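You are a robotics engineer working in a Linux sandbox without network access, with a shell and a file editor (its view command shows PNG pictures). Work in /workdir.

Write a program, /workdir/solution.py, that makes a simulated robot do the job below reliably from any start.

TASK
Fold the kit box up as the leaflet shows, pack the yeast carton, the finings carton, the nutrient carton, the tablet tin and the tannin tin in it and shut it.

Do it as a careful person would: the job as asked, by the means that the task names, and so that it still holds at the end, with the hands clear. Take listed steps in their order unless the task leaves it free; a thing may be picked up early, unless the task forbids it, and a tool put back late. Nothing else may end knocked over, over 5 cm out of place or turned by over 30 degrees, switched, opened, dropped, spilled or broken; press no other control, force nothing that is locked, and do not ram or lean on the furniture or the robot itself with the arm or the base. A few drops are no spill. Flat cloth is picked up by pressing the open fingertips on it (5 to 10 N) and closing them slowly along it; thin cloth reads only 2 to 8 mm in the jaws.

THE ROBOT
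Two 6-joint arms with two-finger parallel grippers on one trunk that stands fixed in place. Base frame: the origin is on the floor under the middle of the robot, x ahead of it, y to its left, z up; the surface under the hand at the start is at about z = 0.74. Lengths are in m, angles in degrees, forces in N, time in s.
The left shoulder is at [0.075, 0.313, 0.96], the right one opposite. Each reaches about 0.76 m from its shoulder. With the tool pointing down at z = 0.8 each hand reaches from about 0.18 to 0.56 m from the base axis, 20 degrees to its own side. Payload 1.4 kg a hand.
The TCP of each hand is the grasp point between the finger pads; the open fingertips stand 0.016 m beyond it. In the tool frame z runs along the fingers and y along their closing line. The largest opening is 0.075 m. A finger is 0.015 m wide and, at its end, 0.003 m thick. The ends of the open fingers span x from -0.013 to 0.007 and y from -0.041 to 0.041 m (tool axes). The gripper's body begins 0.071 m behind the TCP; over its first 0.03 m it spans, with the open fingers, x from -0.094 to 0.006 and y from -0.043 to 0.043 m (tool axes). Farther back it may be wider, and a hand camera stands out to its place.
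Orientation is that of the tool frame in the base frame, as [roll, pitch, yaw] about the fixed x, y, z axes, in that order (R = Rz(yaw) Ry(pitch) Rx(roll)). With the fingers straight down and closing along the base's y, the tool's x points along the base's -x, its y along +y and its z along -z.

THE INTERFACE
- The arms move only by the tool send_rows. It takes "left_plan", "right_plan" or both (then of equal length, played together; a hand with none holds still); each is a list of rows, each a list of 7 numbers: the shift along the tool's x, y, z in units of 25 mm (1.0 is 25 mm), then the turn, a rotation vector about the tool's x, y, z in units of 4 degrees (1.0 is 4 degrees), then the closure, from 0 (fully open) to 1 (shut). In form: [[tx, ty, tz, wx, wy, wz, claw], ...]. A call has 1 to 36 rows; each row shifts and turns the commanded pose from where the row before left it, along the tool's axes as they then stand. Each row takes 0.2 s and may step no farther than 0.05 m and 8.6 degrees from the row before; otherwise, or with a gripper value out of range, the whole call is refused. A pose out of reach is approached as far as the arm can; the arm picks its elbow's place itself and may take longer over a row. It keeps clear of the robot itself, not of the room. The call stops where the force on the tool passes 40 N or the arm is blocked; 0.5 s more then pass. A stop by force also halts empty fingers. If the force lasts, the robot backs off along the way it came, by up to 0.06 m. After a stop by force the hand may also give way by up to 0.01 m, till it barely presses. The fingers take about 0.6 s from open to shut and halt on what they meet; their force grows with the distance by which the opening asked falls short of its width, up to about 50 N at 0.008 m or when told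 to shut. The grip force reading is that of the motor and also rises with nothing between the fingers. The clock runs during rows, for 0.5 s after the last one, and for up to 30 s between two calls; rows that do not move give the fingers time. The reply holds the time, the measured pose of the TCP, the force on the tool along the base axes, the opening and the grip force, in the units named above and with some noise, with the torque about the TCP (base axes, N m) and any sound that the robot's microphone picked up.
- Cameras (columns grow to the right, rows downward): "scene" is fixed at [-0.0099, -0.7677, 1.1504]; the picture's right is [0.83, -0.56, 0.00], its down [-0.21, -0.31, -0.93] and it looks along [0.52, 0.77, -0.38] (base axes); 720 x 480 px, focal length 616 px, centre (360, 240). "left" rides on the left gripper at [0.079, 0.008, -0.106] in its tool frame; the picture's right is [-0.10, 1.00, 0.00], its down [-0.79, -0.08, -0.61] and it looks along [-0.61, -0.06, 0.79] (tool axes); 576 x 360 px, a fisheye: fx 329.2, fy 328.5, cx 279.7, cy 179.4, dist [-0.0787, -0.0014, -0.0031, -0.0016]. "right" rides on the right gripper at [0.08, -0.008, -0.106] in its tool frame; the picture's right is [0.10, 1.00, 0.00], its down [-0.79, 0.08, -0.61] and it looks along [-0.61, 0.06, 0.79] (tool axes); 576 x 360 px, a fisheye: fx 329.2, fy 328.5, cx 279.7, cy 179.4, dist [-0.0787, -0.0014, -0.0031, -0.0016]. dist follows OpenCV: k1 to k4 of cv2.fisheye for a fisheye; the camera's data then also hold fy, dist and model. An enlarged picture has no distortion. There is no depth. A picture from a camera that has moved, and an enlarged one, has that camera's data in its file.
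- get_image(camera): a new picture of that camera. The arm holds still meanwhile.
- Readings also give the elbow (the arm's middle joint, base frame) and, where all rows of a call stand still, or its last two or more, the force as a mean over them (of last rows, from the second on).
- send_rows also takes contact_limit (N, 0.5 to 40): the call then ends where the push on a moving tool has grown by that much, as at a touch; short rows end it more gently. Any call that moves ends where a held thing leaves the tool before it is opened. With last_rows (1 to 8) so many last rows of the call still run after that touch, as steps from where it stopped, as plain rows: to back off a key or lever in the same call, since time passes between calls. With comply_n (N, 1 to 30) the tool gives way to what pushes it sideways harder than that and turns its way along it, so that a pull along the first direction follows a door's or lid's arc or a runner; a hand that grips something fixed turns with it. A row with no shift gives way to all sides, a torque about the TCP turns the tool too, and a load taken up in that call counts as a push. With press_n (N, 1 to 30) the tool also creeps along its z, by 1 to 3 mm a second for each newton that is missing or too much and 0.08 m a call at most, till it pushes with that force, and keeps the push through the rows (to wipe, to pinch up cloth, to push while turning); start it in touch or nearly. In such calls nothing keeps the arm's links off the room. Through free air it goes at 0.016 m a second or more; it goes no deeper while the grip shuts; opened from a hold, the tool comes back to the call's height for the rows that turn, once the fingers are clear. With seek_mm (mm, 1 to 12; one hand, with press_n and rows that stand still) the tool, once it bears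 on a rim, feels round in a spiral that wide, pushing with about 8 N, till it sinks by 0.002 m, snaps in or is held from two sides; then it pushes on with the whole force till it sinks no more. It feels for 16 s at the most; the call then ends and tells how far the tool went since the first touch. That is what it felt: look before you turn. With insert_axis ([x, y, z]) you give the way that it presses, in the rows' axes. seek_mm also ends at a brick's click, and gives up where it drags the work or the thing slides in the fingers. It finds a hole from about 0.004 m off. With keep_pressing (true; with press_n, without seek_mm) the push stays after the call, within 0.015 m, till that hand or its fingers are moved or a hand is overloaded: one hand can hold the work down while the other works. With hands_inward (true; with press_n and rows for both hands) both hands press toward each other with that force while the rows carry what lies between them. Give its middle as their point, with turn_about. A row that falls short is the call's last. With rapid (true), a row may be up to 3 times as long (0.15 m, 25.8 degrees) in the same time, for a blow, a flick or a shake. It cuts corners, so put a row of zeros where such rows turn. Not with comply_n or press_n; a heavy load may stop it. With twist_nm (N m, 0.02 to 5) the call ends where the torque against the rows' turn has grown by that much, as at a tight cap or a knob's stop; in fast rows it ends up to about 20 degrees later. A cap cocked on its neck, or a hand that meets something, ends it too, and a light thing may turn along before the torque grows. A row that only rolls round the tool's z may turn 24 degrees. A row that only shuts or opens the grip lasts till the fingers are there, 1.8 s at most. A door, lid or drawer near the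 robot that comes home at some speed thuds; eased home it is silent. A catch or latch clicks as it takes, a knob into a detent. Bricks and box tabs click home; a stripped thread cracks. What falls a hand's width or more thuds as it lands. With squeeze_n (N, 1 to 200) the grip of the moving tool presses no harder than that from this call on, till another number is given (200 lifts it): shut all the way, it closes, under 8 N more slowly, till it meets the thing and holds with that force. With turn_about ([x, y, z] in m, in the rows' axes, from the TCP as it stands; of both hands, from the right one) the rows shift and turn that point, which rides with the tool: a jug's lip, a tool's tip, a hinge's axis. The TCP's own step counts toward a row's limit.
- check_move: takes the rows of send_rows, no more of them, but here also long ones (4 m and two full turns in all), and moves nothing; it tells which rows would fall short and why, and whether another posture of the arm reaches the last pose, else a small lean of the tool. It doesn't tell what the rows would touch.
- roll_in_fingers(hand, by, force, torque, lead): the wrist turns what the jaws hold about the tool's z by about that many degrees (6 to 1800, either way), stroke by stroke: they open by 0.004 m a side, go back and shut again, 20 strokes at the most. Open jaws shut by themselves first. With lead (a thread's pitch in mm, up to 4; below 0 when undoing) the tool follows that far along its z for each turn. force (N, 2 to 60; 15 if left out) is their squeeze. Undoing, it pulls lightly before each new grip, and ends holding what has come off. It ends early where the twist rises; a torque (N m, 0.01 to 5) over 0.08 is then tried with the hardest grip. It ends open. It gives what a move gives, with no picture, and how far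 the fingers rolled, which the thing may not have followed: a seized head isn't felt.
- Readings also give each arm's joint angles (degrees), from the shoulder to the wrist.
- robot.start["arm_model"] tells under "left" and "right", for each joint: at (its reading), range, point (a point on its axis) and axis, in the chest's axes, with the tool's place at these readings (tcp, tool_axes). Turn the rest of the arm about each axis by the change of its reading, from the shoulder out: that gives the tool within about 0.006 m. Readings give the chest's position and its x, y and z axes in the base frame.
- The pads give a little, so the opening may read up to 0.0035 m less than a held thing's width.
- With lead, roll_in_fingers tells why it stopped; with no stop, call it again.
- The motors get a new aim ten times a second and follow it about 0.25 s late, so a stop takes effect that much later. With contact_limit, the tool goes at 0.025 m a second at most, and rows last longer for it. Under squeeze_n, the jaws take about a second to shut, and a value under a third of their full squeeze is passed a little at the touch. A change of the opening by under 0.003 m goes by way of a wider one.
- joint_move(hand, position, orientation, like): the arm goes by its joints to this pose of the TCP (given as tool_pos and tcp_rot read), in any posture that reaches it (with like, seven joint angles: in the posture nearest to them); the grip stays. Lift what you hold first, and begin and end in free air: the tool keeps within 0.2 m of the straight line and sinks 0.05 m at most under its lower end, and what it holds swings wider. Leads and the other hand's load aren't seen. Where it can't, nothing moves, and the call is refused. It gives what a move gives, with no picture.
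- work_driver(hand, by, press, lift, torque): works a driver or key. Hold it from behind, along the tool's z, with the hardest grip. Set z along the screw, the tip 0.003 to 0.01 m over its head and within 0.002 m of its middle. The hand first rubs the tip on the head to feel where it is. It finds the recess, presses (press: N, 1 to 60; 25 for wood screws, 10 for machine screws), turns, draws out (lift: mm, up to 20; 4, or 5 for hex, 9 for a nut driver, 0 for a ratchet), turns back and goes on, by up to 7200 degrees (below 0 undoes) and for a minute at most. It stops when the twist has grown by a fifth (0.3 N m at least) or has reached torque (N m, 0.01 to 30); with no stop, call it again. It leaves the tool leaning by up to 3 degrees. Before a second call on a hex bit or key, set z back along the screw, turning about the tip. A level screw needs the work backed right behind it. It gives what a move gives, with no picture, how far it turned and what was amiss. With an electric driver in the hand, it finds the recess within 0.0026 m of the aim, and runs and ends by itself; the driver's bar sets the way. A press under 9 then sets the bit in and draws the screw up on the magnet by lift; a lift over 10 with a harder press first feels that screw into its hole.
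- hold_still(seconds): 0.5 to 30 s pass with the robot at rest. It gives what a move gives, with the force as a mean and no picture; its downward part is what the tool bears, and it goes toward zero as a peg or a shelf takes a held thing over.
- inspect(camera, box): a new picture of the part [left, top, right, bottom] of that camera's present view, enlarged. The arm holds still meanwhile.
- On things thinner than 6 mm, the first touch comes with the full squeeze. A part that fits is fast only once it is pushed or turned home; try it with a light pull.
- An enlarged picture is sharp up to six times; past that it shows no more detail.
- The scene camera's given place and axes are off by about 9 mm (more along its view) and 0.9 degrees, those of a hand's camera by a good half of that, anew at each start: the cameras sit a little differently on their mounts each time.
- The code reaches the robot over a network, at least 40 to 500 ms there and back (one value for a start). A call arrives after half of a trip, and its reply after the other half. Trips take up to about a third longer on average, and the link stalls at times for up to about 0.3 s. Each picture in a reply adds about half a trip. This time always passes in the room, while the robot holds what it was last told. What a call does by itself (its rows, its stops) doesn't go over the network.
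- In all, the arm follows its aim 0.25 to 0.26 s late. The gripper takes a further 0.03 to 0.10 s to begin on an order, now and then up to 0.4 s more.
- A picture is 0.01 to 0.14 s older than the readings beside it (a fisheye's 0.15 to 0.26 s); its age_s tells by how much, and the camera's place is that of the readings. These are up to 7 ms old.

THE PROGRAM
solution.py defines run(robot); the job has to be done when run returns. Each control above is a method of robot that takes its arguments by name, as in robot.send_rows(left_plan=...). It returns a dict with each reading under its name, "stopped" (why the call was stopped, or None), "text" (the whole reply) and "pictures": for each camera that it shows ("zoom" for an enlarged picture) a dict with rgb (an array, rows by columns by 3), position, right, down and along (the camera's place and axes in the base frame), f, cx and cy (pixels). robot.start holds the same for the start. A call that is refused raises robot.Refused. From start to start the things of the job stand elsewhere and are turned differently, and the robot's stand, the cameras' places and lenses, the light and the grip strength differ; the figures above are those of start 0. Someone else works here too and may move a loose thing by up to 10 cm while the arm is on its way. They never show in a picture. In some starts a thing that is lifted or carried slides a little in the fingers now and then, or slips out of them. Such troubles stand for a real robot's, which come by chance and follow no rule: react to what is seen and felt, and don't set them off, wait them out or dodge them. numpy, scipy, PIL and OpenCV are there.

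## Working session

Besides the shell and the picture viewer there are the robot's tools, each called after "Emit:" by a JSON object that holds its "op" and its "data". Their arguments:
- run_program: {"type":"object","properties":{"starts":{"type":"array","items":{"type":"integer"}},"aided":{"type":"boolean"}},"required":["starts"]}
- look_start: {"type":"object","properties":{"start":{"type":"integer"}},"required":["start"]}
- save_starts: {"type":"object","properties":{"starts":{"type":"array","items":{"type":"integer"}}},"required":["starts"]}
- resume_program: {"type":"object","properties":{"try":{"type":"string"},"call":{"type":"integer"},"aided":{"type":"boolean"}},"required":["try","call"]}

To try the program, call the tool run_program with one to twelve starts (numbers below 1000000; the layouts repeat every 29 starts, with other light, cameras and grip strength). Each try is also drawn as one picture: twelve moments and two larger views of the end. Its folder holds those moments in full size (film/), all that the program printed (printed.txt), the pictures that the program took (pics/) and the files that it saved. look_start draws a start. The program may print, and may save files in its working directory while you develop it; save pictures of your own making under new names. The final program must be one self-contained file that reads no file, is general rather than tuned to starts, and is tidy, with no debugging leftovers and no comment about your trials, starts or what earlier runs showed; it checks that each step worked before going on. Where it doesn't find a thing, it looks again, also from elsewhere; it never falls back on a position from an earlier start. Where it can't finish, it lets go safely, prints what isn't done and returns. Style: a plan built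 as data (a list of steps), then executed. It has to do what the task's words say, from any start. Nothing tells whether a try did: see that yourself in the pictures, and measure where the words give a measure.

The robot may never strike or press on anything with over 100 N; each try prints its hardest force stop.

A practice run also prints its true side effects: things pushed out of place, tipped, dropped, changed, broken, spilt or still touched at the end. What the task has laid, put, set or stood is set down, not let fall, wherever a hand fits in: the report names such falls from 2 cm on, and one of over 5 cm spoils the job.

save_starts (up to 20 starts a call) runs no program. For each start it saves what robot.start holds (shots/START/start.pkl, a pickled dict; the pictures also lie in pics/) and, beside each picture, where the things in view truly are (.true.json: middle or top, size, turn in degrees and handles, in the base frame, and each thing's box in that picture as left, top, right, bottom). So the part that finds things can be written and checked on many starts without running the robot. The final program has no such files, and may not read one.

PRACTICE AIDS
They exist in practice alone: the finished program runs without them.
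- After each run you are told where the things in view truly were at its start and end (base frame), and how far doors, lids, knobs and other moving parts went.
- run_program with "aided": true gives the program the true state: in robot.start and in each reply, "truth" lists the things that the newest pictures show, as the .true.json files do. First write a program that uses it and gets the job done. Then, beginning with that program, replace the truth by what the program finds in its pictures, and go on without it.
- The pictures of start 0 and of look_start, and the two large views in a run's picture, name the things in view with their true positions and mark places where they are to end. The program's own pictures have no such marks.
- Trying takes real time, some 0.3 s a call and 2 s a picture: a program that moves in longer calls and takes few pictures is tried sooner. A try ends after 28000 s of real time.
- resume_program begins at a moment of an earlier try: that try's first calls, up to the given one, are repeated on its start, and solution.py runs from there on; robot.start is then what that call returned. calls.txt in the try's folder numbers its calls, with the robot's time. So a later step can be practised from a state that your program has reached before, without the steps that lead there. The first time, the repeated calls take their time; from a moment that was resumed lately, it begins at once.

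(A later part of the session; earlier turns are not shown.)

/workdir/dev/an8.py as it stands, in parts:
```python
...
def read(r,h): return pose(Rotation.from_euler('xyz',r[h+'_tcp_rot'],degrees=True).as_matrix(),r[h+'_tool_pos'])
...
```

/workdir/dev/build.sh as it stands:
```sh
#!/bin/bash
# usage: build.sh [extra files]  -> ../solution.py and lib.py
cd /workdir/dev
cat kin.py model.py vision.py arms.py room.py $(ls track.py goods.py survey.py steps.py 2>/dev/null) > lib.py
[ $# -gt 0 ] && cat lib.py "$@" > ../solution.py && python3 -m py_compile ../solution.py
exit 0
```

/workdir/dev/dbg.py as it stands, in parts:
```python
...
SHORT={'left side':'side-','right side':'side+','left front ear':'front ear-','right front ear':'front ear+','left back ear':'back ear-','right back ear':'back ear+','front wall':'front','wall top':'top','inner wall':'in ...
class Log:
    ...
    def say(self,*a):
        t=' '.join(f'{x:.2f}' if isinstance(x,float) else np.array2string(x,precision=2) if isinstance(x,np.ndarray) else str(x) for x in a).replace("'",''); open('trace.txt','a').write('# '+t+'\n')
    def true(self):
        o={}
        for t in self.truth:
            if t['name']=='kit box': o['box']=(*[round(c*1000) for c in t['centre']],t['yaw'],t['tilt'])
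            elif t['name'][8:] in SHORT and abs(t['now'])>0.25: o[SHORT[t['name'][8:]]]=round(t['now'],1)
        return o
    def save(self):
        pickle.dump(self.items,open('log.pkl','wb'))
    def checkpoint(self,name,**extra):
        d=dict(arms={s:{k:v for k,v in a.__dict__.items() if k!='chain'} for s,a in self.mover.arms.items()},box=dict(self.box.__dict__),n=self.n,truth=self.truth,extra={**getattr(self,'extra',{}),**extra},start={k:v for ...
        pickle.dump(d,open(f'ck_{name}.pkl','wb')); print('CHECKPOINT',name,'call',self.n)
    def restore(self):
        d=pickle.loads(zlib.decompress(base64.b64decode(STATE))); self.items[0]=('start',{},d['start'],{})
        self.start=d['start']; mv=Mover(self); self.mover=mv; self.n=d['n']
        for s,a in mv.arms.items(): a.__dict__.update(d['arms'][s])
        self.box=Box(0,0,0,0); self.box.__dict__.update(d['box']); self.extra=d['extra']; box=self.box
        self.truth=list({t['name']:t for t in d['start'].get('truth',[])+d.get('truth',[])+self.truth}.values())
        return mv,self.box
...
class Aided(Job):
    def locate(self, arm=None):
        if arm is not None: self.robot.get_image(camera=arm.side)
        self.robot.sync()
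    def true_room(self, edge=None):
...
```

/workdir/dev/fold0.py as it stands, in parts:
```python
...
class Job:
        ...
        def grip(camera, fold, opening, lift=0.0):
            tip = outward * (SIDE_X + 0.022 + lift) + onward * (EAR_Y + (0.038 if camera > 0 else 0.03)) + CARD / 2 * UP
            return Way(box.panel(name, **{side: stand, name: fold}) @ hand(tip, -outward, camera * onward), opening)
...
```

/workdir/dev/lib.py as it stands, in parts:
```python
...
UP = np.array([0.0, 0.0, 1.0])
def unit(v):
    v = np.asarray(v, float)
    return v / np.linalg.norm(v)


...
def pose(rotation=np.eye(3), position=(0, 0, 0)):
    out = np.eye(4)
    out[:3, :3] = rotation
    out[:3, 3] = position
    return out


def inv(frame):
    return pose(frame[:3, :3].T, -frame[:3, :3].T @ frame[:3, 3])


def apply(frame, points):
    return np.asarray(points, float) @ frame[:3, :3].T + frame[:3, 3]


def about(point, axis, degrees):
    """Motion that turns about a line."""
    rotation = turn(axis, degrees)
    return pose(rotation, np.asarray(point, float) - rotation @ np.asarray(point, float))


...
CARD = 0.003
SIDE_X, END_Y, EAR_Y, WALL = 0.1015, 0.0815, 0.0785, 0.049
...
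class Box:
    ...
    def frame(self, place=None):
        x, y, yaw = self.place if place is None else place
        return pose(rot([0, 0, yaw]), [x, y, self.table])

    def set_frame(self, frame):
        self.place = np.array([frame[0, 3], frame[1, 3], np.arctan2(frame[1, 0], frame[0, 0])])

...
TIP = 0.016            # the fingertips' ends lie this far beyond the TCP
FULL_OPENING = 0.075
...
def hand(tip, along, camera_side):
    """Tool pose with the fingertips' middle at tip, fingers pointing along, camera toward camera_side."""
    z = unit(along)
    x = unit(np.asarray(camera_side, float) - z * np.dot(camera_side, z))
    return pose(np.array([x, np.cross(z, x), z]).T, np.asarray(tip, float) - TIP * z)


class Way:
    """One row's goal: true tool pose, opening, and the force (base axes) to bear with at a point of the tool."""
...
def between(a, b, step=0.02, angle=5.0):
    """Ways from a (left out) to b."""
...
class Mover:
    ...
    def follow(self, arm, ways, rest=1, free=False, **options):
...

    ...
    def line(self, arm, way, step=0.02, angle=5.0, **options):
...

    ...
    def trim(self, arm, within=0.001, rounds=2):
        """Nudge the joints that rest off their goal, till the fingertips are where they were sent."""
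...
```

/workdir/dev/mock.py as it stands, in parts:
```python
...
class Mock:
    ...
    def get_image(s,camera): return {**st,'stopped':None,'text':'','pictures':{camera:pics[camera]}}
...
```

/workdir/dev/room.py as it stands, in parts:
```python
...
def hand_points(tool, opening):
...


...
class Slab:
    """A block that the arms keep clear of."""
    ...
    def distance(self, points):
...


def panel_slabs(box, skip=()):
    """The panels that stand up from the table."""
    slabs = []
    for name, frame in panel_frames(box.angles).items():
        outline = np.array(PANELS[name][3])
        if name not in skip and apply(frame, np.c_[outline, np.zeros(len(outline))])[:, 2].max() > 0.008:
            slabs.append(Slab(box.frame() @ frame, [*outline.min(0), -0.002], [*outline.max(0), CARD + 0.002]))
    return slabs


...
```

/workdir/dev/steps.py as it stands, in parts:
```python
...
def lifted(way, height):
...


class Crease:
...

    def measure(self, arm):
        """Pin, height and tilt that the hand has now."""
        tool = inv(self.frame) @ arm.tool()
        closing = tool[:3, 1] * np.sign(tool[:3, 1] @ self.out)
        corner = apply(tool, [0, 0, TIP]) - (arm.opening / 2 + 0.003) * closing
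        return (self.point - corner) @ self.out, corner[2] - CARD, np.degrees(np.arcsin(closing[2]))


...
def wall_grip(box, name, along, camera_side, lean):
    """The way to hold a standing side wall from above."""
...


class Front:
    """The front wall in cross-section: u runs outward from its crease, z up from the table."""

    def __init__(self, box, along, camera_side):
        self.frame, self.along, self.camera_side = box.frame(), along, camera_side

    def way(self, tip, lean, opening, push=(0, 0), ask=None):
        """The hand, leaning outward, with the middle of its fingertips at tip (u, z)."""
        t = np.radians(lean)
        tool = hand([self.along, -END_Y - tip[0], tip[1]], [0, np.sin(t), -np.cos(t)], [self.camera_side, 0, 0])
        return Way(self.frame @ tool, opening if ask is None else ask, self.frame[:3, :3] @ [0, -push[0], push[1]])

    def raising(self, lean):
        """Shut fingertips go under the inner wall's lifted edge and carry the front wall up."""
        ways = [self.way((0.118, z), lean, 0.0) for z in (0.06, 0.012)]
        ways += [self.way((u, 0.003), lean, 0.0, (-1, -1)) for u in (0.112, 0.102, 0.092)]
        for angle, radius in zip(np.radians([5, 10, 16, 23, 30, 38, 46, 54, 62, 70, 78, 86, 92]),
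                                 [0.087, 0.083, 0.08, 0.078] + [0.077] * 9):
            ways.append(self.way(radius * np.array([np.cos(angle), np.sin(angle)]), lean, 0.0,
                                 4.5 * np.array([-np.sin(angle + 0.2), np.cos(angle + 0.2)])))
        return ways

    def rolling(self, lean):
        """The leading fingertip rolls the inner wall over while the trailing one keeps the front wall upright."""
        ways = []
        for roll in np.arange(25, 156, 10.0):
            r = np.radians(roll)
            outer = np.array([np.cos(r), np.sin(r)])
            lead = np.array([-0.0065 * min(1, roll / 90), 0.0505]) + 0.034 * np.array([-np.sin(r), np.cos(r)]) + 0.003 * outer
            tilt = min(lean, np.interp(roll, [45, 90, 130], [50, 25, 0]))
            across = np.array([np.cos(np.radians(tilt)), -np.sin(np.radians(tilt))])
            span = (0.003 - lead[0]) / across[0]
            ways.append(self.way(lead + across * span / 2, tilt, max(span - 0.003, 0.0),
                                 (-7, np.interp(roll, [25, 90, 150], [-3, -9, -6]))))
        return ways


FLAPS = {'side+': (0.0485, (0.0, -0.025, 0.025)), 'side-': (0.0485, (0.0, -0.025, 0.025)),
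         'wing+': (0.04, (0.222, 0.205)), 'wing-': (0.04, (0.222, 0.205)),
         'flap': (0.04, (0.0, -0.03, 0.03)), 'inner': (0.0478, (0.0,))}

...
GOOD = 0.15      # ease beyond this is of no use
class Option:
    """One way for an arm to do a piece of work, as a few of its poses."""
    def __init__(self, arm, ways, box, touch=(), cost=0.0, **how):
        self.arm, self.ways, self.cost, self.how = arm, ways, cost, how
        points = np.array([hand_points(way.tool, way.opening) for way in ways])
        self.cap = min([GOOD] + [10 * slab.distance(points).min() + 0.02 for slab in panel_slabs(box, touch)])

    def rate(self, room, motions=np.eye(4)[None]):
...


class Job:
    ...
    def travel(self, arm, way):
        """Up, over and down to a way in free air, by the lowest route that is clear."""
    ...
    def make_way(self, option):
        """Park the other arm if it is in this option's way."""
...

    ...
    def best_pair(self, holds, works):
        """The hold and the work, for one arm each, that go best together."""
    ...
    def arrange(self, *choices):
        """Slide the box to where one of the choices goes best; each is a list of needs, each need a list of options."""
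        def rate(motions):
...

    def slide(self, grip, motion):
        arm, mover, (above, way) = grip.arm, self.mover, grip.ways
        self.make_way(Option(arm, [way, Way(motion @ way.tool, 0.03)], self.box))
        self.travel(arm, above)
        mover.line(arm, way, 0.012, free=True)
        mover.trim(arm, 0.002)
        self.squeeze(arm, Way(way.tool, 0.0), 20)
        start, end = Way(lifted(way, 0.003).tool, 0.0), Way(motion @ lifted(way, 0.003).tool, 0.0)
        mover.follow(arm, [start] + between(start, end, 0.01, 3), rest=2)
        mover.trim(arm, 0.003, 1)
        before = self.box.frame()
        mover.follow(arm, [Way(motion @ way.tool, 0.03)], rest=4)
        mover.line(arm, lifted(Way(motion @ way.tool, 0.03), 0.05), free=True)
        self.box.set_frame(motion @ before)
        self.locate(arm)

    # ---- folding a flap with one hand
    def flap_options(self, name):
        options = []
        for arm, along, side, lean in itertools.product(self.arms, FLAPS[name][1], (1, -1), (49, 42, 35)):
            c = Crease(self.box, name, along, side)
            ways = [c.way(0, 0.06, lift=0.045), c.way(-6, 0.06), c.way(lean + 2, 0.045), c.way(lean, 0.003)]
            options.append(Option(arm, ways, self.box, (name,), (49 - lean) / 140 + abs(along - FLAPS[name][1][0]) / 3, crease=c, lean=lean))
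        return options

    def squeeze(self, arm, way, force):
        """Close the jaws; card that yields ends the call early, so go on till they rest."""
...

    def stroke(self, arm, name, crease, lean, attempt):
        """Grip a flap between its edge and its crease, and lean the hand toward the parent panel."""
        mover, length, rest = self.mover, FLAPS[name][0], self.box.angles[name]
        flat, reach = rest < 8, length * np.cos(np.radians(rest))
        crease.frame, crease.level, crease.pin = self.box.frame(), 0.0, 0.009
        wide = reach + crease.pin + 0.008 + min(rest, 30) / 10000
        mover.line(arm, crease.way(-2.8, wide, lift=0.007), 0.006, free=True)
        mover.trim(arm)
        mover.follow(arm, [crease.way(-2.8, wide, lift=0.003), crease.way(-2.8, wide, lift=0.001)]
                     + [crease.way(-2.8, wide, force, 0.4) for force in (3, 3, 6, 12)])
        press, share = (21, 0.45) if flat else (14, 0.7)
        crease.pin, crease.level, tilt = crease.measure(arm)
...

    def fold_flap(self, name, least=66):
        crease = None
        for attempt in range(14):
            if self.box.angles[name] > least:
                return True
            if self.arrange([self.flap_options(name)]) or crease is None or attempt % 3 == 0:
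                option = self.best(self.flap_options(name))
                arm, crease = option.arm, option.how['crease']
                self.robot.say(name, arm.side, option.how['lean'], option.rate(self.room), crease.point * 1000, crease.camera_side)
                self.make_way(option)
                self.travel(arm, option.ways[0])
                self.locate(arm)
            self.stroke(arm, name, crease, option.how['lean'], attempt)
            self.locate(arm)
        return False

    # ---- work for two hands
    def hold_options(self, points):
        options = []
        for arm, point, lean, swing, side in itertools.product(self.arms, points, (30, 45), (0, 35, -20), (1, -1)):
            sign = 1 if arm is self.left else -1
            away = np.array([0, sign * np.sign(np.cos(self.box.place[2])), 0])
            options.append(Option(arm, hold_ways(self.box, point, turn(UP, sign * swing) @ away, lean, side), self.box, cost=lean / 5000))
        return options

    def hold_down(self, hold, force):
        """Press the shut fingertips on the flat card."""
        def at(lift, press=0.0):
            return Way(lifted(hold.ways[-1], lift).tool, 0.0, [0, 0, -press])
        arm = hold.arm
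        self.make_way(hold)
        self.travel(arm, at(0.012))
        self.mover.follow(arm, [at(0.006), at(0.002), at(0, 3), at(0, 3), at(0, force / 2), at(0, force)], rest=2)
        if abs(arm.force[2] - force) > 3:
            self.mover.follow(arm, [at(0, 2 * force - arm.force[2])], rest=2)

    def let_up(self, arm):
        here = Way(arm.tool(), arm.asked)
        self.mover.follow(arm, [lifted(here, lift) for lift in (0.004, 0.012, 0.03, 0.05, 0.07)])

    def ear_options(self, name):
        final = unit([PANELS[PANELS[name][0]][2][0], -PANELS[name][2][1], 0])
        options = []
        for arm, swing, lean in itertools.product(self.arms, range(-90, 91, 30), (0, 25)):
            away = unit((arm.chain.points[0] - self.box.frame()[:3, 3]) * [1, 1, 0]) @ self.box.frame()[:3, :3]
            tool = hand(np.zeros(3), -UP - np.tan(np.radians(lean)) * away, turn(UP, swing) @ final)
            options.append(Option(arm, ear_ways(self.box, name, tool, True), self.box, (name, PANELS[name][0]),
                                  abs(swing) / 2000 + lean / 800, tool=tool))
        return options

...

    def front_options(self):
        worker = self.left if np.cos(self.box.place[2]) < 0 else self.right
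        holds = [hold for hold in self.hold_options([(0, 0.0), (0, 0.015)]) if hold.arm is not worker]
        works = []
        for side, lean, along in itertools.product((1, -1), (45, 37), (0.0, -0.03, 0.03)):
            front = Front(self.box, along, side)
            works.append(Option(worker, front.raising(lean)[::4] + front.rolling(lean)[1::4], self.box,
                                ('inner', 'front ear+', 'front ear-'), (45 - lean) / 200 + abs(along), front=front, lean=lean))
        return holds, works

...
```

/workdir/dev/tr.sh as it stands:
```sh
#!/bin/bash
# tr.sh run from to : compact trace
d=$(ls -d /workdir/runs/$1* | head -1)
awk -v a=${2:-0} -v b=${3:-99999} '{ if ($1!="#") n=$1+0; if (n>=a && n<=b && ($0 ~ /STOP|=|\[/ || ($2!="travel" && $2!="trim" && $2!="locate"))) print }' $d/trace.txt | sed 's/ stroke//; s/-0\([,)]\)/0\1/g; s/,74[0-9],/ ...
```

View /workdir/pics/m.png

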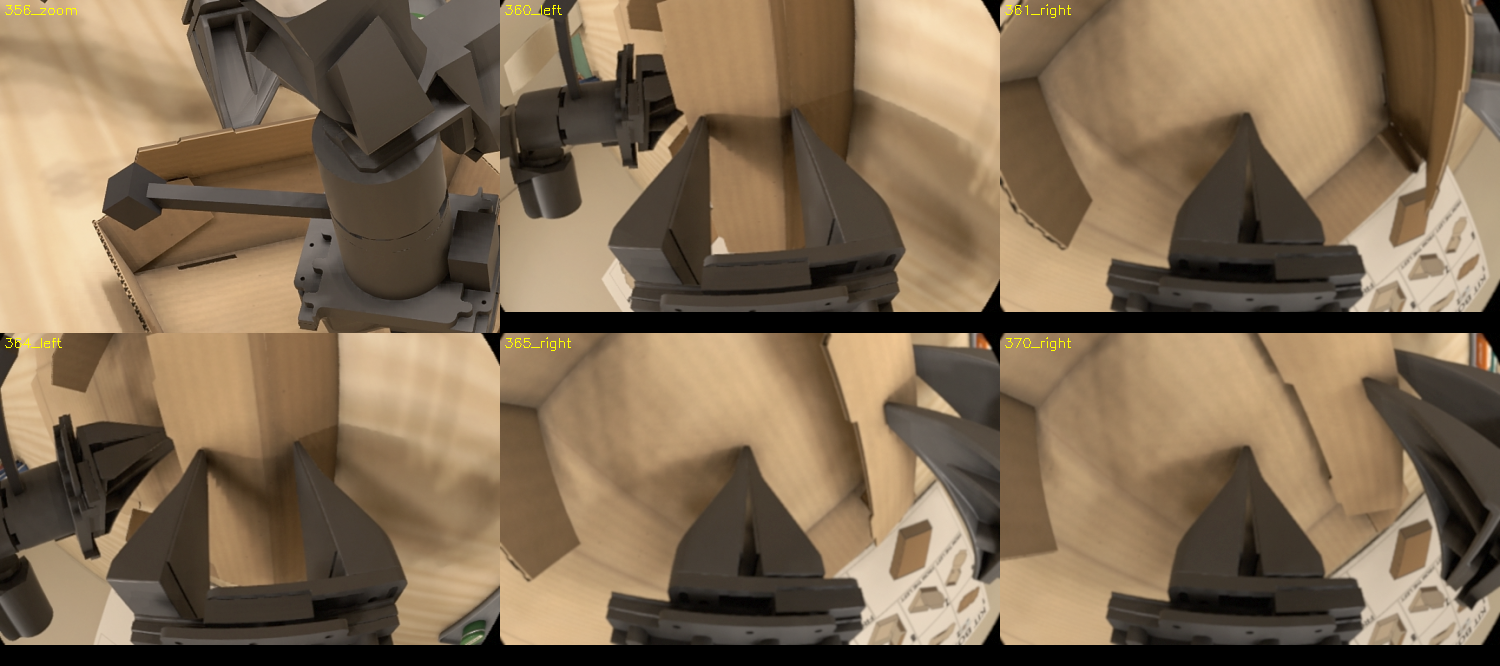

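```bash
cd /workdir/dev; cp steps.py steps_v1.py; python3 - <<'E'
import re
s=open('steps.py').read()

# ---- sweep geometry
s=s.replace('''    def measure(self, arm):
        """Pin, height''','''    def sweeping(self, length, fold, lean):
        """Tilt and span at which the outer finger holds a raised flap at this angle."""
        angle = np.radians(fold)
        tilts = np.radians(np.linspace(0, lean, 50))
        t = tilts[max(0, np.sum(length * np.sin(angle - tilts) - self.pin * np.sin(tilts) > 0.011) - 1)]
        radius = min(length, self.pin * np.sin(t) / np.sin(angle - t)) if angle - t > np.pi / 2 else length
        return np.degrees(t), self.pin * np.cos(t) + radius * np.cos(angle - t) - 0.0015

    def measure(self, arm):
        """Pin, height''')

a=s.index('class Front:'); b=s.index('FLAPS = {')
s=s[:a]+'''class Front:
    """The front wall in cross-section: u runs outward from its crease, z up from the table."""

    def __init__(self, box, along, camera_side, lean):
        self.frame, self.along, self.camera_side, self.lean = box.frame(), along, camera_side, lean

    def way(self, tip, lean, opening=0.0, push=(0, 0), ask=None):
        """The hand, leaning outward, with the end of its outer finger's pad at tip (u, z)."""
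        t = np.radians(lean)
        u, z = np.array(tip) - opening / 2 * np.array([np.cos(t), -np.sin(t)])
        tool = hand([self.along, -END_Y - u, z], [0, np.sin(t), -np.cos(t)], [self.camera_side, 0, 0])
        return Way(self.frame @ tool, opening if ask is None else ask, self.frame[:3, :3] @ [0, -push[0], push[1]])

    def arc(self, centre, radius, angle, lean, force, opening=0.0):
        a = np.radians(angle)
        return self.way((centre + radius * np.cos(a), CARD / 2 + radius * np.sin(a)), lean, opening,
                        force * np.array([-np.sin(a + 0.2), np.cos(a + 0.2)]))

    def entering(self):
        """Shut fingertips go under the inner wall's lifted edge."""
        return ([self.way((0.118, z), self.lean) for z in (0.06, 0.012)]
                + [self.way((u, 0.003), self.lean, push=(-1, -1)) for u in (0.112, 0.104, 0.095)])

    def breaking(self):
        """They carry the front wall up far enough to break its crease in."""
        return [self.arc(0, radius, angle, self.lean, 4) for angle, radius in
                zip((5, 10, 16, 23, 30, 38, 46, 54, 62, 68), (0.089, 0.085, 0.082, 0.08) + (0.079,) * 6)]

    def curling(self):
        """With the front wall held flat, they fold the wall top and the inner wall over it."""
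        return [self.arc(WALL, np.interp(angle, [5, 50], [0.045, 0.04]), angle - np.interp(angle, [50, 100], [0, 5]),
                         np.interp(angle, [80, 135], [self.lean, 10]), 7) for angle in np.linspace(6, 142, 18)]

    def raising(self):
        """The outer finger goes under the front wall and stands it up; the curled part lies between the jaws."""
        ways = [self.way((0.056 + back, 0.004 + back), self.lean, FULL_OPENING) for back in (0.06, 0.03, 0.0)]
        return ways + [self.arc(0, radius, angle, np.interp(angle, [55, 88], [self.lean, 30]), force, FULL_OPENING)
                       for angle, radius, force in zip(np.linspace(3, 88, 12), np.linspace(0.043, 0.04, 12), np.linspace(1, 7.5, 12))]

    def rolling(self):
        """The inner finger rolls the inner wall down while the outer one keeps the front wall upright."""
        ways = []
        for roll in np.arange(80, 171, 10.0):
            r, top = np.radians(roll), np.radians(min(roll, 98))
            lead = (np.array([0, WALL + CARD / 2]) + 0.0065 * np.array([-np.sin(top), np.cos(top)])
                    + 0.034 * np.array([-np.sin(r), np.cos(r)]) + CARD / 2 * np.array([np.cos(r), np.sin(r)]))
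            lean = np.interp(roll, [80, 120, 155], [28, 12, 0])
            span = (CARD / 2 - lead[0]) / np.cos(np.radians(lean))
            ways.append(self.way((CARD / 2, lead[1] - span * np.sin(np.radians(lean))), lean, span,
                                 (np.interp(roll, [80, 115, 170], [-5, -1, -5]), np.interp(roll, [80, 115, 170], [-2, -10, -6]))))
        return ways


'''+s[b:]
s=s.replace("'inner': (0.0478, (0.0,))}","'top': (0.0543, (0.0,))}")

s=s.replace('''    def fold_flap(self, name, least=66):
        crease = None
        for attempt in range(14):
            if self.box.angles[name] > least:
                return True
''','''    def overfold(self, arm, name, crease, lean):
        """Pin the parent panel well inside the crease and close the jaws, so that the flap goes far past upright."""
        mover, length, rest = self.mover, FLAPS[name][0], self.box.angles[name]
        crease.frame, crease.level, crease.pin = self.box.frame(), 0.0, 0.85 * length
        tilt = crease.sweeping(length, rest, lean)[0] - 8
        crease.pin = min(crease.pin, (0.072 - length * np.cos(np.radians(rest - tilt))) / np.cos(np.radians(tilt)))
        mover.line(arm, crease.way(0, FULL_OPENING, lift=0.06), free=True)
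        mover.follow(arm, [crease.way(tilt * s, FULL_OPENING, lift=0.006 + 0.054 * (1 - s)) for s in np.linspace(0.15, 1, 7)], free=True)
        mover.follow(arm, [crease.way(tilt, FULL_OPENING, lift=0.002)] + [crease.way(tilt, FULL_OPENING, force) for force in (3, 8, 14)])
        crease.pin = crease.measure(arm)[0]
        folds = np.linspace(rest + 5, 165, 9)
        ways = [crease.way(*crease.sweeping(length, fold, lean), np.interp(fold, [110, 150], [14, 24])) for fold in folds]
        mover.follow(arm, ways[:5], squeeze_n=25)
        self.squeeze(arm, ways[6], 25)
        self.squeeze(arm, ways[8], 25)
        crease.pin = crease.measure(arm)[0]
        mover.follow(arm, [crease.way(t, span, 5) for t, span in
                           [crease.sweeping(length, fold, lean) for fold in (135, 115, 95)] + [(25, FULL_OPENING), (15, FULL_OPENING)]]
                     + [crease.way(15 * (1 - s), FULL_OPENING, lift=0.06 * s) for s in (0.1, 0.25, 0.5, 0.75, 1)])

    def folded(self, name):
        return self.box.angles[name] + (self.box.angles['inner'] if name == 'top' else 0)

    def fold_flap(self, name, least=78):
        crease = None
        for attempt in range(14):
            if self.folded(name) > least:
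                return True
''')
s=s.replace('''            self.stroke(arm, name, crease, option.how['lean'], attempt)
''','''            if self.folded(name) > 50:
                self.overfold(arm, name, crease, option.how['lean'])
                least -= 4
            else:
                self.stroke(arm, name, crease, option.how['lean'], attempt)
''')
s=s.replace("mover, length, rest = self.mover, FLAPS[name][0], self.box.angles[name]\n        flat,","mover, length, rest = self.mover, FLAPS[name][0], self.folded(name)\n        flat,")

s=s.replace('''    def hold_options(self, points):
        options = []
        for arm, point, lean, swing, side in itertools.product(self.arms, points, (30, 45), (0, 35, -20), (1, -1)):''','''    def hold_options(self, points, leans=(30, 45)):
        options = []
        for arm, point, lean, swing, side in itertools.product(self.arms, points, leans, (0, 35, -20), (1, -1)):''')

s=s.replace('''    def ear_options(self, name):''','''    def tipping_options(self, name):
        """Hold a flat side wall down, and lift the blank by the other one."""
        near = 'side+' if name == 'side-' else 'side-'
        point, axis = crease(name)
        motions = [self.box.frame() @ about(point, axis, -angle) @ inv(self.box.frame()) for angle in (0, 17, 34)]
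        tipped = [Slab(motions[-1] @ slab.frame, slab.low, slab.high) for slab in panel_slabs(self.box, (name,), low=True)
                  if abs(slab.low[0] + slab.high[0]) < 0.1 or slab.low[0] * point[0] < 0]
        holds = self.hold_options([(point[0] * 1.33, y) for y in (0, -0.03, 0.03)], (5, 25, 40))
        for hold in holds:
            hold.keep_off(tipped)
        lifts = []
        for arm, along, side, lean in itertools.product(self.arms, (0, -0.035, 0.035), (1, -1), (0, -30, 30)):
            way = wall_grip(self.box, near, along, side, lean)
            lifts.append(Option(arm, [lifted(way, 0.04)] + [Way(motion @ way.tool, 0.03) for motion in motions], self.box,
                                (near,), abs(lean) / 1000, motion=lambda angle: self.box.frame() @ about(point, axis, -angle) @ inv(self.box.frame())))
        return holds, lifts

    def tip_blank(self, name):
        mover = self.mover
        for _ in range(3):
            if self.box.angles[name] > 8:
                return True
            self.arrange(*[[[o for o in part if o.arm is owner] for part, owner in zip(self.tipping_options(name), pair)]
                           for pair in (self.arms, self.arms[::-1])])
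            score, hold, lift = self.best_pair(*self.tipping_options(name))
            arm, way = lift.arm, lift.ways[1]
            self.robot.say('tip', arm.side, score, hold.rate(self.room), lift.rate(self.room))
            self.hold_down(hold, 18)
            self.take_wall(lift)
            ways = [Way(lift.how['motion'](angle) @ way.tool, 0.0) for angle in np.linspace(0, 36, 13)]
            mover.follow(arm, ways[1:], rest=2)
            mover.follow(arm, ways[:2:-1])
            mover.follow(arm, ways[2::-1], rest=2)
            self.leave_wall(arm, way)
            self.let_up(hold.arm)
            self.locate(arm)
        return False

    def ear_options(self, name):''')

a=s.index("    def slide(self"); b=s.index("    # ---- folding a flap")
s=s[:a]+'''    def take_wall(self, grip):
        arm, (above, way) = grip.arm, grip.ways[:2]
        self.travel(arm, above)
        self.mover.line(arm, way, 0.012, free=True)
        self.mover.trim(arm, 0.002)
        self.squeeze(arm, Way(way.tool, 0.0), 20)

    def leave_wall(self, arm, way):
        self.mover.follow(arm, [way], rest=4)
        self.mover.line(arm, Way(way.tool @ pose(position=(0, 0, -0.05)), way.opening), free=True)

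    def slide(self, grip, motion):
        arm, mover, way = grip.arm, self.mover, grip.ways[1]
        self.make_way(Option(arm, [way, Way(motion @ way.tool, 0.03)], self.box))
        self.take_wall(grip)
        start, end = Way(lifted(way, 0.003).tool, 0.0), Way(motion @ lifted(way, 0.003).tool, 0.0)
        mover.follow(arm, [start] + between(start, end, 0.01, 3), rest=2)
        mover.trim(arm, 0.003, 1)
        self.leave_wall(arm, Way(motion @ way.tool, 0.03))
        self.box.set_frame(motion @ self.box.frame())
        self.locate(arm)

'''+s[b:]
s=s.replace('''        points = np.array([hand_points(way.tool, way.opening) for way in ways])
        self.cap = min([GOOD] + [10 * slab.distance(points).min() + 0.02 for slab in panel_slabs(box, touch)])
''','''        self.cap = GOOD
        self.keep_off(panel_slabs(box, touch))

    def keep_off(self, slabs):
        points = np.array([hand_points(way.tool, way.opening) for way in self.ways])
        self.cap = min([self.cap] + [10 * slab.distance(points).min() + 0.02 for slab in slabs])
''')

a=s.index("    def front_options(self)")
s=s[:a]+'''    def front_options(self, holding=-0.015):
        worker = self.left if np.cos(self.box.place[2]) < 0 else self.right
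        holds = [hold for hold in self.hold_options([(0, holding)], (45,) if holding < -END_Y else (30, 45)) if hold.arm is not worker]
        works = []
        for side, lean, along in itertools.product((1, -1), (45, 37), (0.0, -0.025, 0.025)):
            front = Front(self.box, along, side, lean)
            ways = front.entering()[::4] + front.curling()[8::9] + front.raising()[2::6] + front.rolling()[::4]
            works.append(Option(worker, ways, self.box, ('inner', 'top', 'front', 'front ear+', 'front ear-'),
                                (45 - lean) / 200 + abs(along), front=front))
        return holds, works

    def bear(self, arm, ways, step, **options):
        """Follow ways under load, a few at a time; where the hand is held back sideways, push the harder."""
        extra = np.zeros(3)
        for k in range(0, len(ways), step):
            self.mover.follow(arm, [Way(way.tool, way.opening, way.force + extra, way.at) for way in ways[k:k + step]], **options)
            miss = apply(ways[k:k + step][-1].tool, [0, 0, TIP]) - apply(arm.tool(), [0, 0, TIP])
            extra = np.clip(extra + miss * [170, 170, 700], -5, 5)

    def curl_front(self):
        """Break the front wall's crease in, then fold the wall top over while the front wall lies flat."""
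        mover = self.mover
        self.arrange(self.front_options())
        score, hold, work = self.best_pair(*self.front_options())
        worker, front = work.arm, work.how['front']
        self.robot.say('front', score, front.lean, front.along, front.camera_side)
        self.hold_down(hold, 20)
        self.travel(worker, front.entering()[0])
        self.locate(worker)
        front.frame = self.box.frame()
        mover.line(worker, front.entering()[1], 0.012, free=True)
        mover.trim(worker)
        mover.follow(worker, front.entering()[2:])
        self.bear(worker, front.breaking(), 4)
        mover.follow(worker, [Way(way.tool, 0.0) for way in front.breaking()[::-1] + front.entering()[-1:]])
        self.let_up(hold.arm)
        self.locate(hold.arm)
        hold = self.best_pair(self.front_options(-0.105)[0], [work])[1]
        self.hold_down(hold, 20, 0.03)
        self.bear(worker, front.curling(), 3)
        mover.follow(worker, [Way(way.tool, 0.0) for way in front.curling()[:7:-2]] + [front.way((0.1, 0.06), front.lean)])
        self.let_up(hold.arm)
        self.locate(worker)

    def roll_front(self):
        mover = self.mover
        score, hold, work = self.best_pair(*self.front_options())
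        worker, front = work.arm, work.how['front']
        self.robot.say('front', score, front.lean, front.along, front.camera_side)
        self.hold_down(hold, 20)
        self.travel(worker, front.raising()[0])
        self.locate(worker)
        front.frame = self.box.frame()
        mover.line(worker, front.raising()[2], 0.012, free=True)
        self.bear(worker, front.raising()[3:], 3)
        self.robot.get_image(camera=worker.side); self.robot.get_image(camera=hold.arm.side)
        self.bear(worker, front.rolling()[:5], 1, squeeze_n=30)
        self.robot.get_image(camera=worker.side); self.robot.get_image(camera=hold.arm.side)
        self.bear(worker, front.rolling()[5:], 1, squeeze_n=30)
        self.squeeze(worker, front.way((CARD / 2, 0.017), 0, 0.009, (-5, -8), ask=0.0), 40)
        self.robot.get_image(camera=worker.side); self.robot.get_image(camera=hold.arm.side)
        mover.follow(worker, [front.way((0.012, 0.02), 0, 0.03)], rest=4)
        mover.line(worker, front.way((0.012, 0.09), 0, 0.03), free=True)
        self.let_up(hold.arm)
        self.locate(worker)
'''
s=s.replace("def hold_down(self, hold, force):","def hold_down(self, hold, force, above=0.012):")
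s=s.replace("""        self.travel(arm, at(0.012))
        self.mover.follow(arm, [at(0.006), at(0.002),""","""        self.travel(arm, at(above))
        self.mover.follow(arm, [at(lift) for lift in np.arange(above - 0.006, 0.004, -0.006)] + [at(0.002),""")
s=s.replace('''    def let_up(self, arm):
        here = Way(arm.tool(), arm.asked)
        self.mover.follow(arm, [lifted(here, lift) for lift in (0.004, 0.012, 0.03, 0.05, 0.07)])''','''    def let_up(self, arm):
        here = arm.tool()
        away = unit(UP - here[:3, 2])
        self.mover.follow(arm, [Way(pose(position=away * lift) @ here, arm.asked) for lift in (0.004, 0.012, 0.03, 0.05, 0.07)])''')
open('steps.py','w').write(s)
r=open('room.py').read()
r=r.replace('''def panel_slabs(box, skip=()):
    """The panels that stand up from the table."""''','''def panel_slabs(box, skip=(), low=False):
    """The panels that stand up from the table; with low, the flat ones too."""''')
r=r.replace("if name not in skip and apply(frame, np.c_[outline, np.zeros(len(outline))])[:, 2].max() > 0.008:","if name not in skip and (low or apply(frame, np.c_[outline, np.zeros(len(outline))])[:, 2].max() > 0.008):")
open('room.py','w').write(r)
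E
cat > exp23.py <<'E'
def run(robot):
    robot=Log(robot); mv,box=robot.restore(); job=Aided(robot,mv,box); job.true_room(.19); mock=robot.r.__class__.__name__=='Mock'
    def do(f,*a,fake=None):
        ok=f(*a); print(f.__name__,a,ok,robot.n); robot.say(robot.true())
        if mock and a: 
            for t in robot.truth:
                if SHORT.get(t['name'][8:])==a[0]: t['now']=fake or 80; box.angles[a[0]]=t['now']
        return ok is not False or mock
    stages=[('tipped',[(job.fold_flap,('side+',60),60),(job.tip_blank,('side-',),14)]),
            ('sides',[(job.fold_flap,('side-',),None),(job.fold_flap,('side+',),None)]),
            ('ears',[(job.turn_ear,(n,),None) for n in ('front ear+','front ear-','back ear-','back ear+')]),
            ('top',[(job.fold_flap,('top',9),12)]),('curl',[(job.curl_front,(),None)]),('front',[(job.roll_front,(),None)])]
    names=[s[0] for s in stages]; done=robot.extra.get('stage')
    for name,steps in stages[names.index(done)+1 if done in names else 0:names.index(UNTIL)+1]:
        if not all(do(f,*a,fake=k) for f,a,k in steps): break
        robot.checkpoint(name,stage=name)
    robot.save()
UNTIL='front'
E
./ck.sh runs/027_start12 cal; ./build.sh dbg.py state.py exp23.py; time timeout 550 python3 mock.py runs/027_start12 60 | tail -20; grep '#' /tmp/mock/trace.txt | cut -c1-100 | uniq | grep -v box
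```

```text
resume at call 60
fold_flap ('side+', 60) False 192
tip_blank ('side-',) False 283
CHECKPOINT tipped call 283
fold_flap ('side-',) False 649
fold_flap ('side+',) True 697
CHECKPOINT sides call 697
turn_ear ('front ear+',) False 732
turn_ear ('front ear-',) False 771
turn_ear ('back ear-',) False 809
turn_ear ('back ear+',) False 846
CHECKPOINT ears call 846
fold_flap ('top', 9) False 1196
CHECKPOINT top call 1196
curl_front () None 1241
CHECKPOINT curl call 1241
roll_front () None 1276
CHECKPOINT front call 1276
mock calls 1064
# side+ right 42 [0.09] [101.5  25.    0. ] [0. 1. 0.]
# arrange [0.06] [0.14] [ 20. -60.   0.] 20.00
# tip right 0.05 [0.04] [0.06]
# arrange [0.06] [0.14] [ 20. -60.   0.] 20.00
# tip right 0.05 [0.04] [0.06]
# arrange [0.06] [0.14] [ 20. -60.   0.] 20.00
# tip right 0.05 [0.04] [0.06]
# arrange [0.03] [0.15] [ 20. -90.   0.] 0.00
# side- right 49 [0.03] [-101.5   25.     0. ] [0. 1. 0.]
# arrange [0.03] [0.15] [ 20. -90.   0.] 0.00
# side- right 49 [0.03] [-101.5   25.     0. ] [0. 1. 0.]
# arrange [0.03] [0.15] [ 20. -90.   0.] 0.00
# side- right 49 [0.03] [-101.5   25.     0. ] [0. 1. 0.]
# arrange [0.03] [0.15] [ 20. -90.   0.] 0.00
# side- right 49 [0.03] [-101.5   25.     0. ] [0. 1. 0.]
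# arrange [0.03] [0.15] [ 20. -90.   0.] 0.00
# side- right 49 [0.03] [-101.5   25.     0. ] [0. 1. 0.]
# arrange [0.03] [0.15] [ 20. -90.   0.] 0.00
# side- right 49 [0.03] [-101.5   25.     0. ] [0. 1. 0.]
# arrange [0.03] [0.15] [ 20. -90.   0.] 0.00
# side- right 49 [0.03] [-101.5   25.     0. ] [0. 1. 0.]
# arrange [0.03] [0.15] [ 20. -90.   0.] 0.00
# side- right 49 [0.03] [-101.5   25.     0. ] [0. 1. 0.]
# arrange [0.03] [0.15] [ 20. -90.   0.] 0.00
# side- right 49 [0.03] [-101.5   25.     0. ] [0. 1. 0.]
# arrange [0.03] [0.15] [ 20. -90.   0.] 0.00
# side- right 49 [0.03] [-101.5   25.     0. ] [0. 1. 0.]
# arrange [0.03] [0.15] [ 20. -90.   0.] 0.00
# side- right 49 [0.03] [-101.5   25.     0. ] [0. 1. 0.]
# arrange [0.03] [0.15] [ 20. -90.   0.] 0.00
# side- right 49 [0.03] [-101.5   25.     0. ] [0. 1. 0.]
# arrange [0.03] [0.15] [ 20. -90.   0.] 0.00
# side- right 49 [0.03] [-101.5   25.     0. ] [0. 1. 0.]
# arrange [0.03] [0.15] [ 20. -90.   0.] 0.00
# side- right 49 [0.03] [-101.5   25.     0. ] [0. 1. 0.]
# side+ right 42 [0.09] [101.5  25.    0. ] [0. 1. 0.]
# front ear+ left 0.03 0.01 [ -0. 200.   5.]
# front ear- left 0.08 0.08 [ -0. 200.   5.]
# back ear- right 0.13 0.03 [ -0. -60.   5.]
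# back ear+ right 0.15 0.01 [ -0. -60.   5.]
# arrange [-0.15] [0.11] [-20. -30.   0.] 10.00
# top right 49 [-0.15] [   0.  -130.5    0. ] [-1. -0. -0.]
# arrange [-0.15] [0.11] [-20. -30.   0.] 10.00
# top right 49 [-0.15] [   0.  -130.5    0. ] [-1. -0. -0.]
# arrange [-0.15] [0.11] [-20. -30.   0.] 10.00
# top right 49 [-0.15] [   0.  -130.5    0. ] [-1. -0. -0.]
# arrange [-0.15] [0.11] [-20. -30.   0.] 10.00
# top right 49 [-0.15] [   0.  -130.5    0. ] [-1. -0. -0.]
# arrange [-0.15] [0.11] [-20. -30.   0.] 10.00
# top right 49 [-0.15] [   0.  -130.5    0. ] [-1. -0. -0.]
# arrange [-0.15] [0.11] [-20. -30.   0.] 10.00
# top right 49 [-0.15] [   0.  -130.5    0. ] [-1. -0. -0.]
# arrange [-0.15] [0.11] [-20. -30.   0.] 10.00
# top right 49 [-0.15] [   0.  -130.5    0. ] [-1. -0. -0.]
# arrange [-0.15] [0.11] [-20. -30.   0.] 10.00
# top right 49 [-0.15] [   0.  -130.5    0. ] [-1. -0. -0.]
# arrange [-0.15] [0.11] [-20. -30.   0.] 10.00
# top right 49 [-0.15] [   0.  -130.5    0. ] [-1. -0. -0.]
# arrange [-0.15] [0.11] [-20. -30.   0.] 10.00
# top right 49 [-0.15] [   0.  -130.5    0. ] [-1. -0. -0.]
# arrange [-0.15] [0.11] [-20. -30.   0.] 10.00
# top right 49 [-0.15] [   0.  -130.5    0. ] [-1. -0. -0.]
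# arrange [-0.15] [0.11] [-20. -30.   0.] 10.00
# top right 49 [-0.15] [   0.  -130.5    0. ] [-1. -0. -0.]
# arrange [-0.15] [0.11] [-20. -30.   0.] 10.00
# top right 49 [-0.15] [   0.  -130.5    0. ] [-1. -0. -0.]
# arrange [-0.15] [0.11] [-20. -30.   0.] 10.00
# top right 49 [-0.15] [   0.  -130.5    0. ] [-1. -0. -0.]
# arrange [-0.13] [0.14] [ 20. -60.   0.] 30.00
# front -0.14 37 0.00 1
# front -0.14 37 0.00 1
real	0m47.831s
user	0m46.213s
sys	0m1.662s
```

Emit:
{"op": "resume_program", "data": {"try": "027_start12", "call": 60, "aided": true}}

```text
start 12: the program ran to its end; ended at 327 s after 99 calls; force stops 0; side effects: none; picture: runs/036_start12/film.png
truly, at the start (base frame, m): kit box middle [0.392, -0.08, 0.741], turned 173.0 degrees; yeast carton middle [0.502, 0.306, 0.754], turned -12.0 degrees; kit box inside top [0.392, -0.082, 0.743], turned 173.0 degrees; finings carton middle [0.528, 0.227, 0.755], turned -12.0 degrees; nutrient carton middle [0.472, 0.165, 0.755], turned -12.0 degrees; tablet tin middle [0.594, 0.287, 0.755], turned -12.0 degrees; tannin tin middle [0.564, 0.146, 0.755], turned -12.0 degrees; kit box right side middle [0.267, -0.064, 0.741], turned to 0.0 degrees (shut 90.0, open 0.0); kit box right front ear middle [0.281, 0.042, 0.741], turned to -0.0 degrees (shut 90.0, open 0.0); kit box right back ear middle [0.254, -0.169, 0.741], turned to 0.0 degrees (shut 90.0, open 0.0); kit box front wall middle [0.406, 0.025, 0.741], turned to -0.0 degrees (shut 90.0, open 0.0); kit box wall top middle [0.409, 0.053, 0.741], turned to -0.0 degrees (shut 90.0, open 0.0); kit box inner wall middle [0.413, 0.08, 0.741], turned to -0.0 degrees (shut 90.0, open 0.0); kit box back wall middle [0.379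, -0.186, 0.741], turned to -0.0 degrees (shut 90.0, open 0.0); kit box right lid wing middle [0.251, -0.274, 0.741], turned to 0.0 degrees (shut 90.0, open 0.0); kit box left side middle [0.518, -0.096, 0.741], turned to 0.0 degrees (shut 90.0, open 0.0)
truly, at the end (base frame, m): kit box middle [0.412, -0.082, 0.741], turned 171.0 degrees; yeast carton middle [0.502, 0.306, 0.754], turned -12.0 degrees; kit box inside top [0.412, -0.084, 0.743], turned 171.0 degrees; finings carton middle [0.528, 0.227, 0.755], turned -12.0 degrees; nutrient carton middle [0.472, 0.165, 0.755], turned -12.0 degrees; tablet tin middle [0.594, 0.287, 0.755], turned -12.0 degrees; tannin tin middle [0.564, 0.146, 0.755], turned -12.0 degrees; kit box right front ear middle [0.315, 0.041, 0.762], turned to -0.0 degrees (shut 90.0, open 0.0); kit box right side middle [0.299, -0.065, 0.762], turned to 58.1 degrees (shut 90.0, open 0.0); kit box left side middle [0.537, -0.101, 0.745], turned to 7.9 degrees (shut 90.0, open 0.0); kit box left back ear middle [0.521, -0.206, 0.745], turned to 1.2 degrees (shut 90.0, open 0.0); kit box back wall middle [0.396, -0.187, 0.742], turned to 0.0 degrees (shut 90.0, open 0.0); kit box front wall middle [0.428, 0.023, 0.742], turned to 0.5 degrees (shut 90.0, open 0.0); kit box left front ear middle [0.553, 0.005, 0.745], turned to 0.3 degrees (shut 90.0, open 0.0); kit box wall top middle [0.432, 0.05, 0.742], turned to -0.0 degrees (shut 90.0, open 0.0); kit box right back ear middle [0.283, -0.17, 0.762], turned to -0.4 degrees (shut 90.0, open 0.0)
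truly, parts that move: kit box right side turns from 90 (shut) to 0 (open) degrees: 0 at the start, 0 to 121.8 on the way, 58.1 at the end; kit box right front ear turns from 90 (shut) to 0 (open) degrees: -0 at the start, -0 to -0 on the way, -0 at the end; kit box right back ear turns from 90 (shut) to 0 (open) degrees: 0 at the start, -0.4 to 0.1 on the way, -0.4 at the end; kit box front wall turns from 90 (shut) to 0 (open) degrees: -0 at the start, -0 to 0.5 on the way, 0.5 at the end; kit box wall top turns from 90 (shut) to 0 (open) degrees: -0 at the start, -0 to -0 on the way, -0 at the end; kit box inner wall turns from 90 (shut) to 0 (open) degrees: -0 at the start, -0 to -0 on the way, -0 at the end; kit box back wall turns from 90 (shut) to 0 (open) degrees: -0 at the start, -0.3 to 10.8 on the way, 0 at the end; kit box right lid wing turns from 90 (shut) to 0 (open) degrees: 0 at the start, 0 to 0.1 on the way, 0 at the end
fold_flap ('side+', 60) True 111
tip_blank ('side-',) False 159
```

```bash
cd /workdir/dev; ./tr.sh 036 60 160 150
```

```text
61 travel R(129,22,49) m(5,-3,-1) z(1,-1) F(-1,0,2) o59.9 g0 box=392,-80,173,0
63 R(128,24,8) m(0,-1,-1) z(-3,0) F(0,1,1) o64.9 g0
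66 R(131,25,3) m(2,0,2) z(-2,0) F(0,1,17) o64.7 g0
67 R(133,24,2) m(2,-1,-11) z(-1,-1) F(0,3,3) o64.9 g0
68 squeeze R(125,24,3) m(2,-2,-7) z(-2,0) F(6,2,16) o48.9 g17 box=390,-79,173,0
69 R(126,24,3) m(3,-2,-8) z(-2,0) F(5,2,16) o48.3 g16
70 R(126,24,3) m(3,-2,-7) z(-2,0) F(5,1,16) o47.8 g18
71 R(125,24,3) m(3,-2,-7) z(-2,0) F(6,1,17) o47.8 g17
72 R(118,25,18) m(-8,-4,-12) z(40,0) F(5,2,8) o41.8 g0 box=398,-79,172,0 side+=9
73 R(123,26,12) m(-1,-3,-7) z(20,-1) F(-1,-1,3) o42.3 g0 box=400,-79,172,0
74 R(135,27,57) m(0,-1,-2) z(0,0) F(-2,-2,0) o66.2 g0 box=406,-81,172,0
76 R(128,24,8) m(0,-1,0) z(-3,0) F(0,0,1) o66.2 g0
79 R(128,20,3) m(-1,-5,2) z(-3,-1) F(-3,0,20) o66.0 g0
80 R(128,21,3) m(0,-4,-11) z(-3,-1) F(-2,-1,4) o66.0 g0
81 squeeze R(127,19,3) m(5,-6,-9) z(-2,-1) F(3,0,11) o46.5 g15 box=404,-81,172,0
82 R(118,19,18) m(-1,-6,-13) z(41,-1) F(4,1,7) o40.3 g0
83 R(124,19,11) m(0,-4,-9) z(17,-1) F(-2,-3,1) o40.8 g0
84 R(136,22,59) m(0,-1,-2) z(0,0) F(0,-1,-1) o63.8 g0 box=410,-84,172,0
86 R(129,24,8) m(1,-1,-1) z(-3,0) F(-1,0,0) o64.8 g0
89 R(129,23,3) m(1,-2,2) z(-3,0) F(-1,-1,16) o64.7 g0
90 R(130,23,3) m(0,-2,-10) z(-3,0) F(-3,1,5) o64.7 g0
91 squeeze R(127,22,2) m(5,-3,-7) z(-2,-1) F(3,0,12) o46.1 g16 box=407,-84,172,0
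92 R(119,21,20) m(-2,-3,-9) z(41,0) F(3,2,9) o42.3 g10 side+=54
93 R(125,23,13) m(2,-2,-5) z(18,0) F(-1,-2,5) o41.5 g5 side+=31
94 R(134,25,56) m(0,1,-3) z(0,0) F(-2,-2,0) o66.7 g0 box=410,-85,172,0 side+=25
# side+ right 35 [0.05] [101.5   0.    0. ] [0. 1. 0.]
98 R(126,-1,9) m(-2,-1,1) z(-3,0) F(0,0,0) o62.7 g0
101 R(129,1,3) m(2,1,2) z(-3,0) F(-1,-1,17) o62.5 g0
102 R(130,2,3) m(0,2,-10) z(-2,0) F(-3,1,6) o62.5 g0
103 squeeze R(124,0,4) m(5,0,-6) z(-1,0) F(3,1,11) o41.1 g14 box=407,-84,172,0
104 R(118,-1,18) m(-3,-1,-6) z(34,0) F(3,1,10) o35.6 g11 side+=66
105 squeeze R(113,-3,24) m(-2,-3,4) z(36,0) F(3,1,11) o24.6 g12 box=410,-85,172,0 side+=78
106 squeeze R(105,0,11) m(-11,-3,-6) z(34,1) F(0,1,11) o12.8 g2 box=416,-85,171,0 side+=108 STOP row 7 (right hand): the held thing left
107 squeeze R(104,-1,9) m(-11,-1,-9) z(33,0) F(-4,-2,5) o12.8 g2
108 squeeze R(99,-1,6) m(-8,-2,-8) z(33,-1) F(3,0,6) o2.0 g31 box=414,-83,173,0 side+=122
109 R(101,1,7) m(8,1,-4) z(-4,0) F(0,-1,1) o2.0 g30 box=407,-83,173,0 side+=85
110 R(112,3,63) m(0,-2,4) z(-1,0) F(0,0,-2) o26.5 g0 box=414,-83,171,0 side+=67
# {box: (414, -83, 742, 171.0, 0), side+: 66.6, front: 0.3}
# tip left 0.13 [0.14] [0.12]
115 hold_down R(-125,34,-5) m(10,4,-10) z(-12,-20) F(0,1,20) o0.0 g4
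118 take_wall L(117,39,19) m(6,4,-2) z(-19,31) F(0,1,2) o30.3 g0
120 squeeze L(109,35,20) m(-2,0,-2) z(-20,30) F(-1,1,0) o2.3 g59 side+=64
121 tip_blank L(77,38,134) m(2,3,-9) z(10,29) F(4,0,-2) o2.7 g20 box=431,-85,799,171,34 side+=66 back=10 side-=33 wing-=4
122 tip_blank L(106,35,48) m(0,-1,-7) z(-12,30) F(-1,0,0) o2.7 g20 box=415,-82,755,171,8 back=1 side-=8 wing-=2
123 tip_blank L(109,36,23) m(-1,0,1) z(-21,30) F(-1,0,1) o2.7 g20 box=414,-82,171,0 side+=64 side-=0
124 leave_wal L(111,36,21) m(1,0,0) z(-20,30) F(0,0,1) o29.6 g0
125 leave_wal L(125,13,58) m(-2,3,-3) z(-20,30) F(-1,2,-1) o29.6 g0
126 let_up R(-119,43,66) m(-2,-3,2) z(-12,-21) F(-2,0,-2) o0.0 g4 side-=7
# tip left 0.13 [0.14] [0.12]
130 hold_down R(-131,33,-3) m(4,3,-8) z(-14,-19) F(0,0,19) o0.0 g4 box=413,-82,171,2 side-=2
134 take_wall L(110,-35,21) m(0,0,0) z(-22,30) F(0,1,2) o29.6 g0
135 squeeze L(107,-34,23) m(-4,2,2) z(-23,30) F(0,0,1) o2.5 g25 side+=60
136 tip_blank L(77,-33,137) m(-1,2,-6) z(8,29) F(3,1,-3) o2.5 g26 box=433,-85,803,171,37 back=11 side-=36
137 tip_blank L(103,-34,57) m(-4,1,3) z(-15,30) F(-2,-1,1) o2.5 g25 box=415,-82,762,171,12 back=2 side-=12
138 tip_blank L(107,-34,22) m(-4,1,1) z(-23,30) F(-1,-1,1) o2.5 g25 box=413,-82,171,1 side-=1 back=0
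139 leave_wal L(108,-33,21) m(-2,2,0) z(-22,30) F(-1,0,1) o30.4 g0
140 leave_wal L(131,-62,59) m(2,-1,-2) z(-22,30) F(-1,1,-1) o30.4 g0
141 let_up R(-124,42,68) m(-1,-3,3) z(-14,-20) F(-2,-1,-2) o0.0 g4 box=413,-82,171,0 side-=8
# tip left 0.13 [0.14] [0.12]
145 hold_down R(-129,32,-5) m(6,2,-10) z(-13,-20) F(0,1,20) o0.0 g4 box=413,-82,171,2 side-=2
149 take_wall L(115,-36,17) m(3,-1,-4) z(-24,29) F(-1,-1,1) o30.4 g0
152 squeeze L(108,-38,21) m(-4,-2,0) z(-26,29) F(-1,1,-1) o1.9 g58 box=413,-82,171,1 side+=58
153 tip_blank L(78,-35,140) m(-3,0,-3) z(5,29) F(2,0,-3) o2.5 g20 box=433,-85,804,171,37 back=11 side-=36
154 tip_blank L(104,-37,56) m(-4,-2,2) z(-18,30) F(-2,0,1) o2.5 g20 box=414,-82,761,171,11 back=2 side-=11
155 tip_blank L(108,-37,22) m(-4,-1,1) z(-25,30) F(-1,0,1) o2.5 g20 box=412,-82,171,1 side-=1 back=0
156 leave_wal L(109,-37,21) m(-2,-1,0) z(-25,29) F(0,0,1) o30.5 g0
157 leave_wal L(131,-60,58) m(-1,1,-1) z(-25,29) F(-1,1,0) o30.5 g0
158 let_up R(-125,37,66) m(-3,-6,2) z(-13,-21) F(-1,-1,0) o0.0 g4 box=412,-82,171,0 side-=8
# {box: (412, -82, 741, 171.0, 0), side+: 58.1, back ear+: -0.4, front: 0.5, side-: 7.9, wing-: 1.4, back ear-: 1.2, front ear-: 0.3}
```

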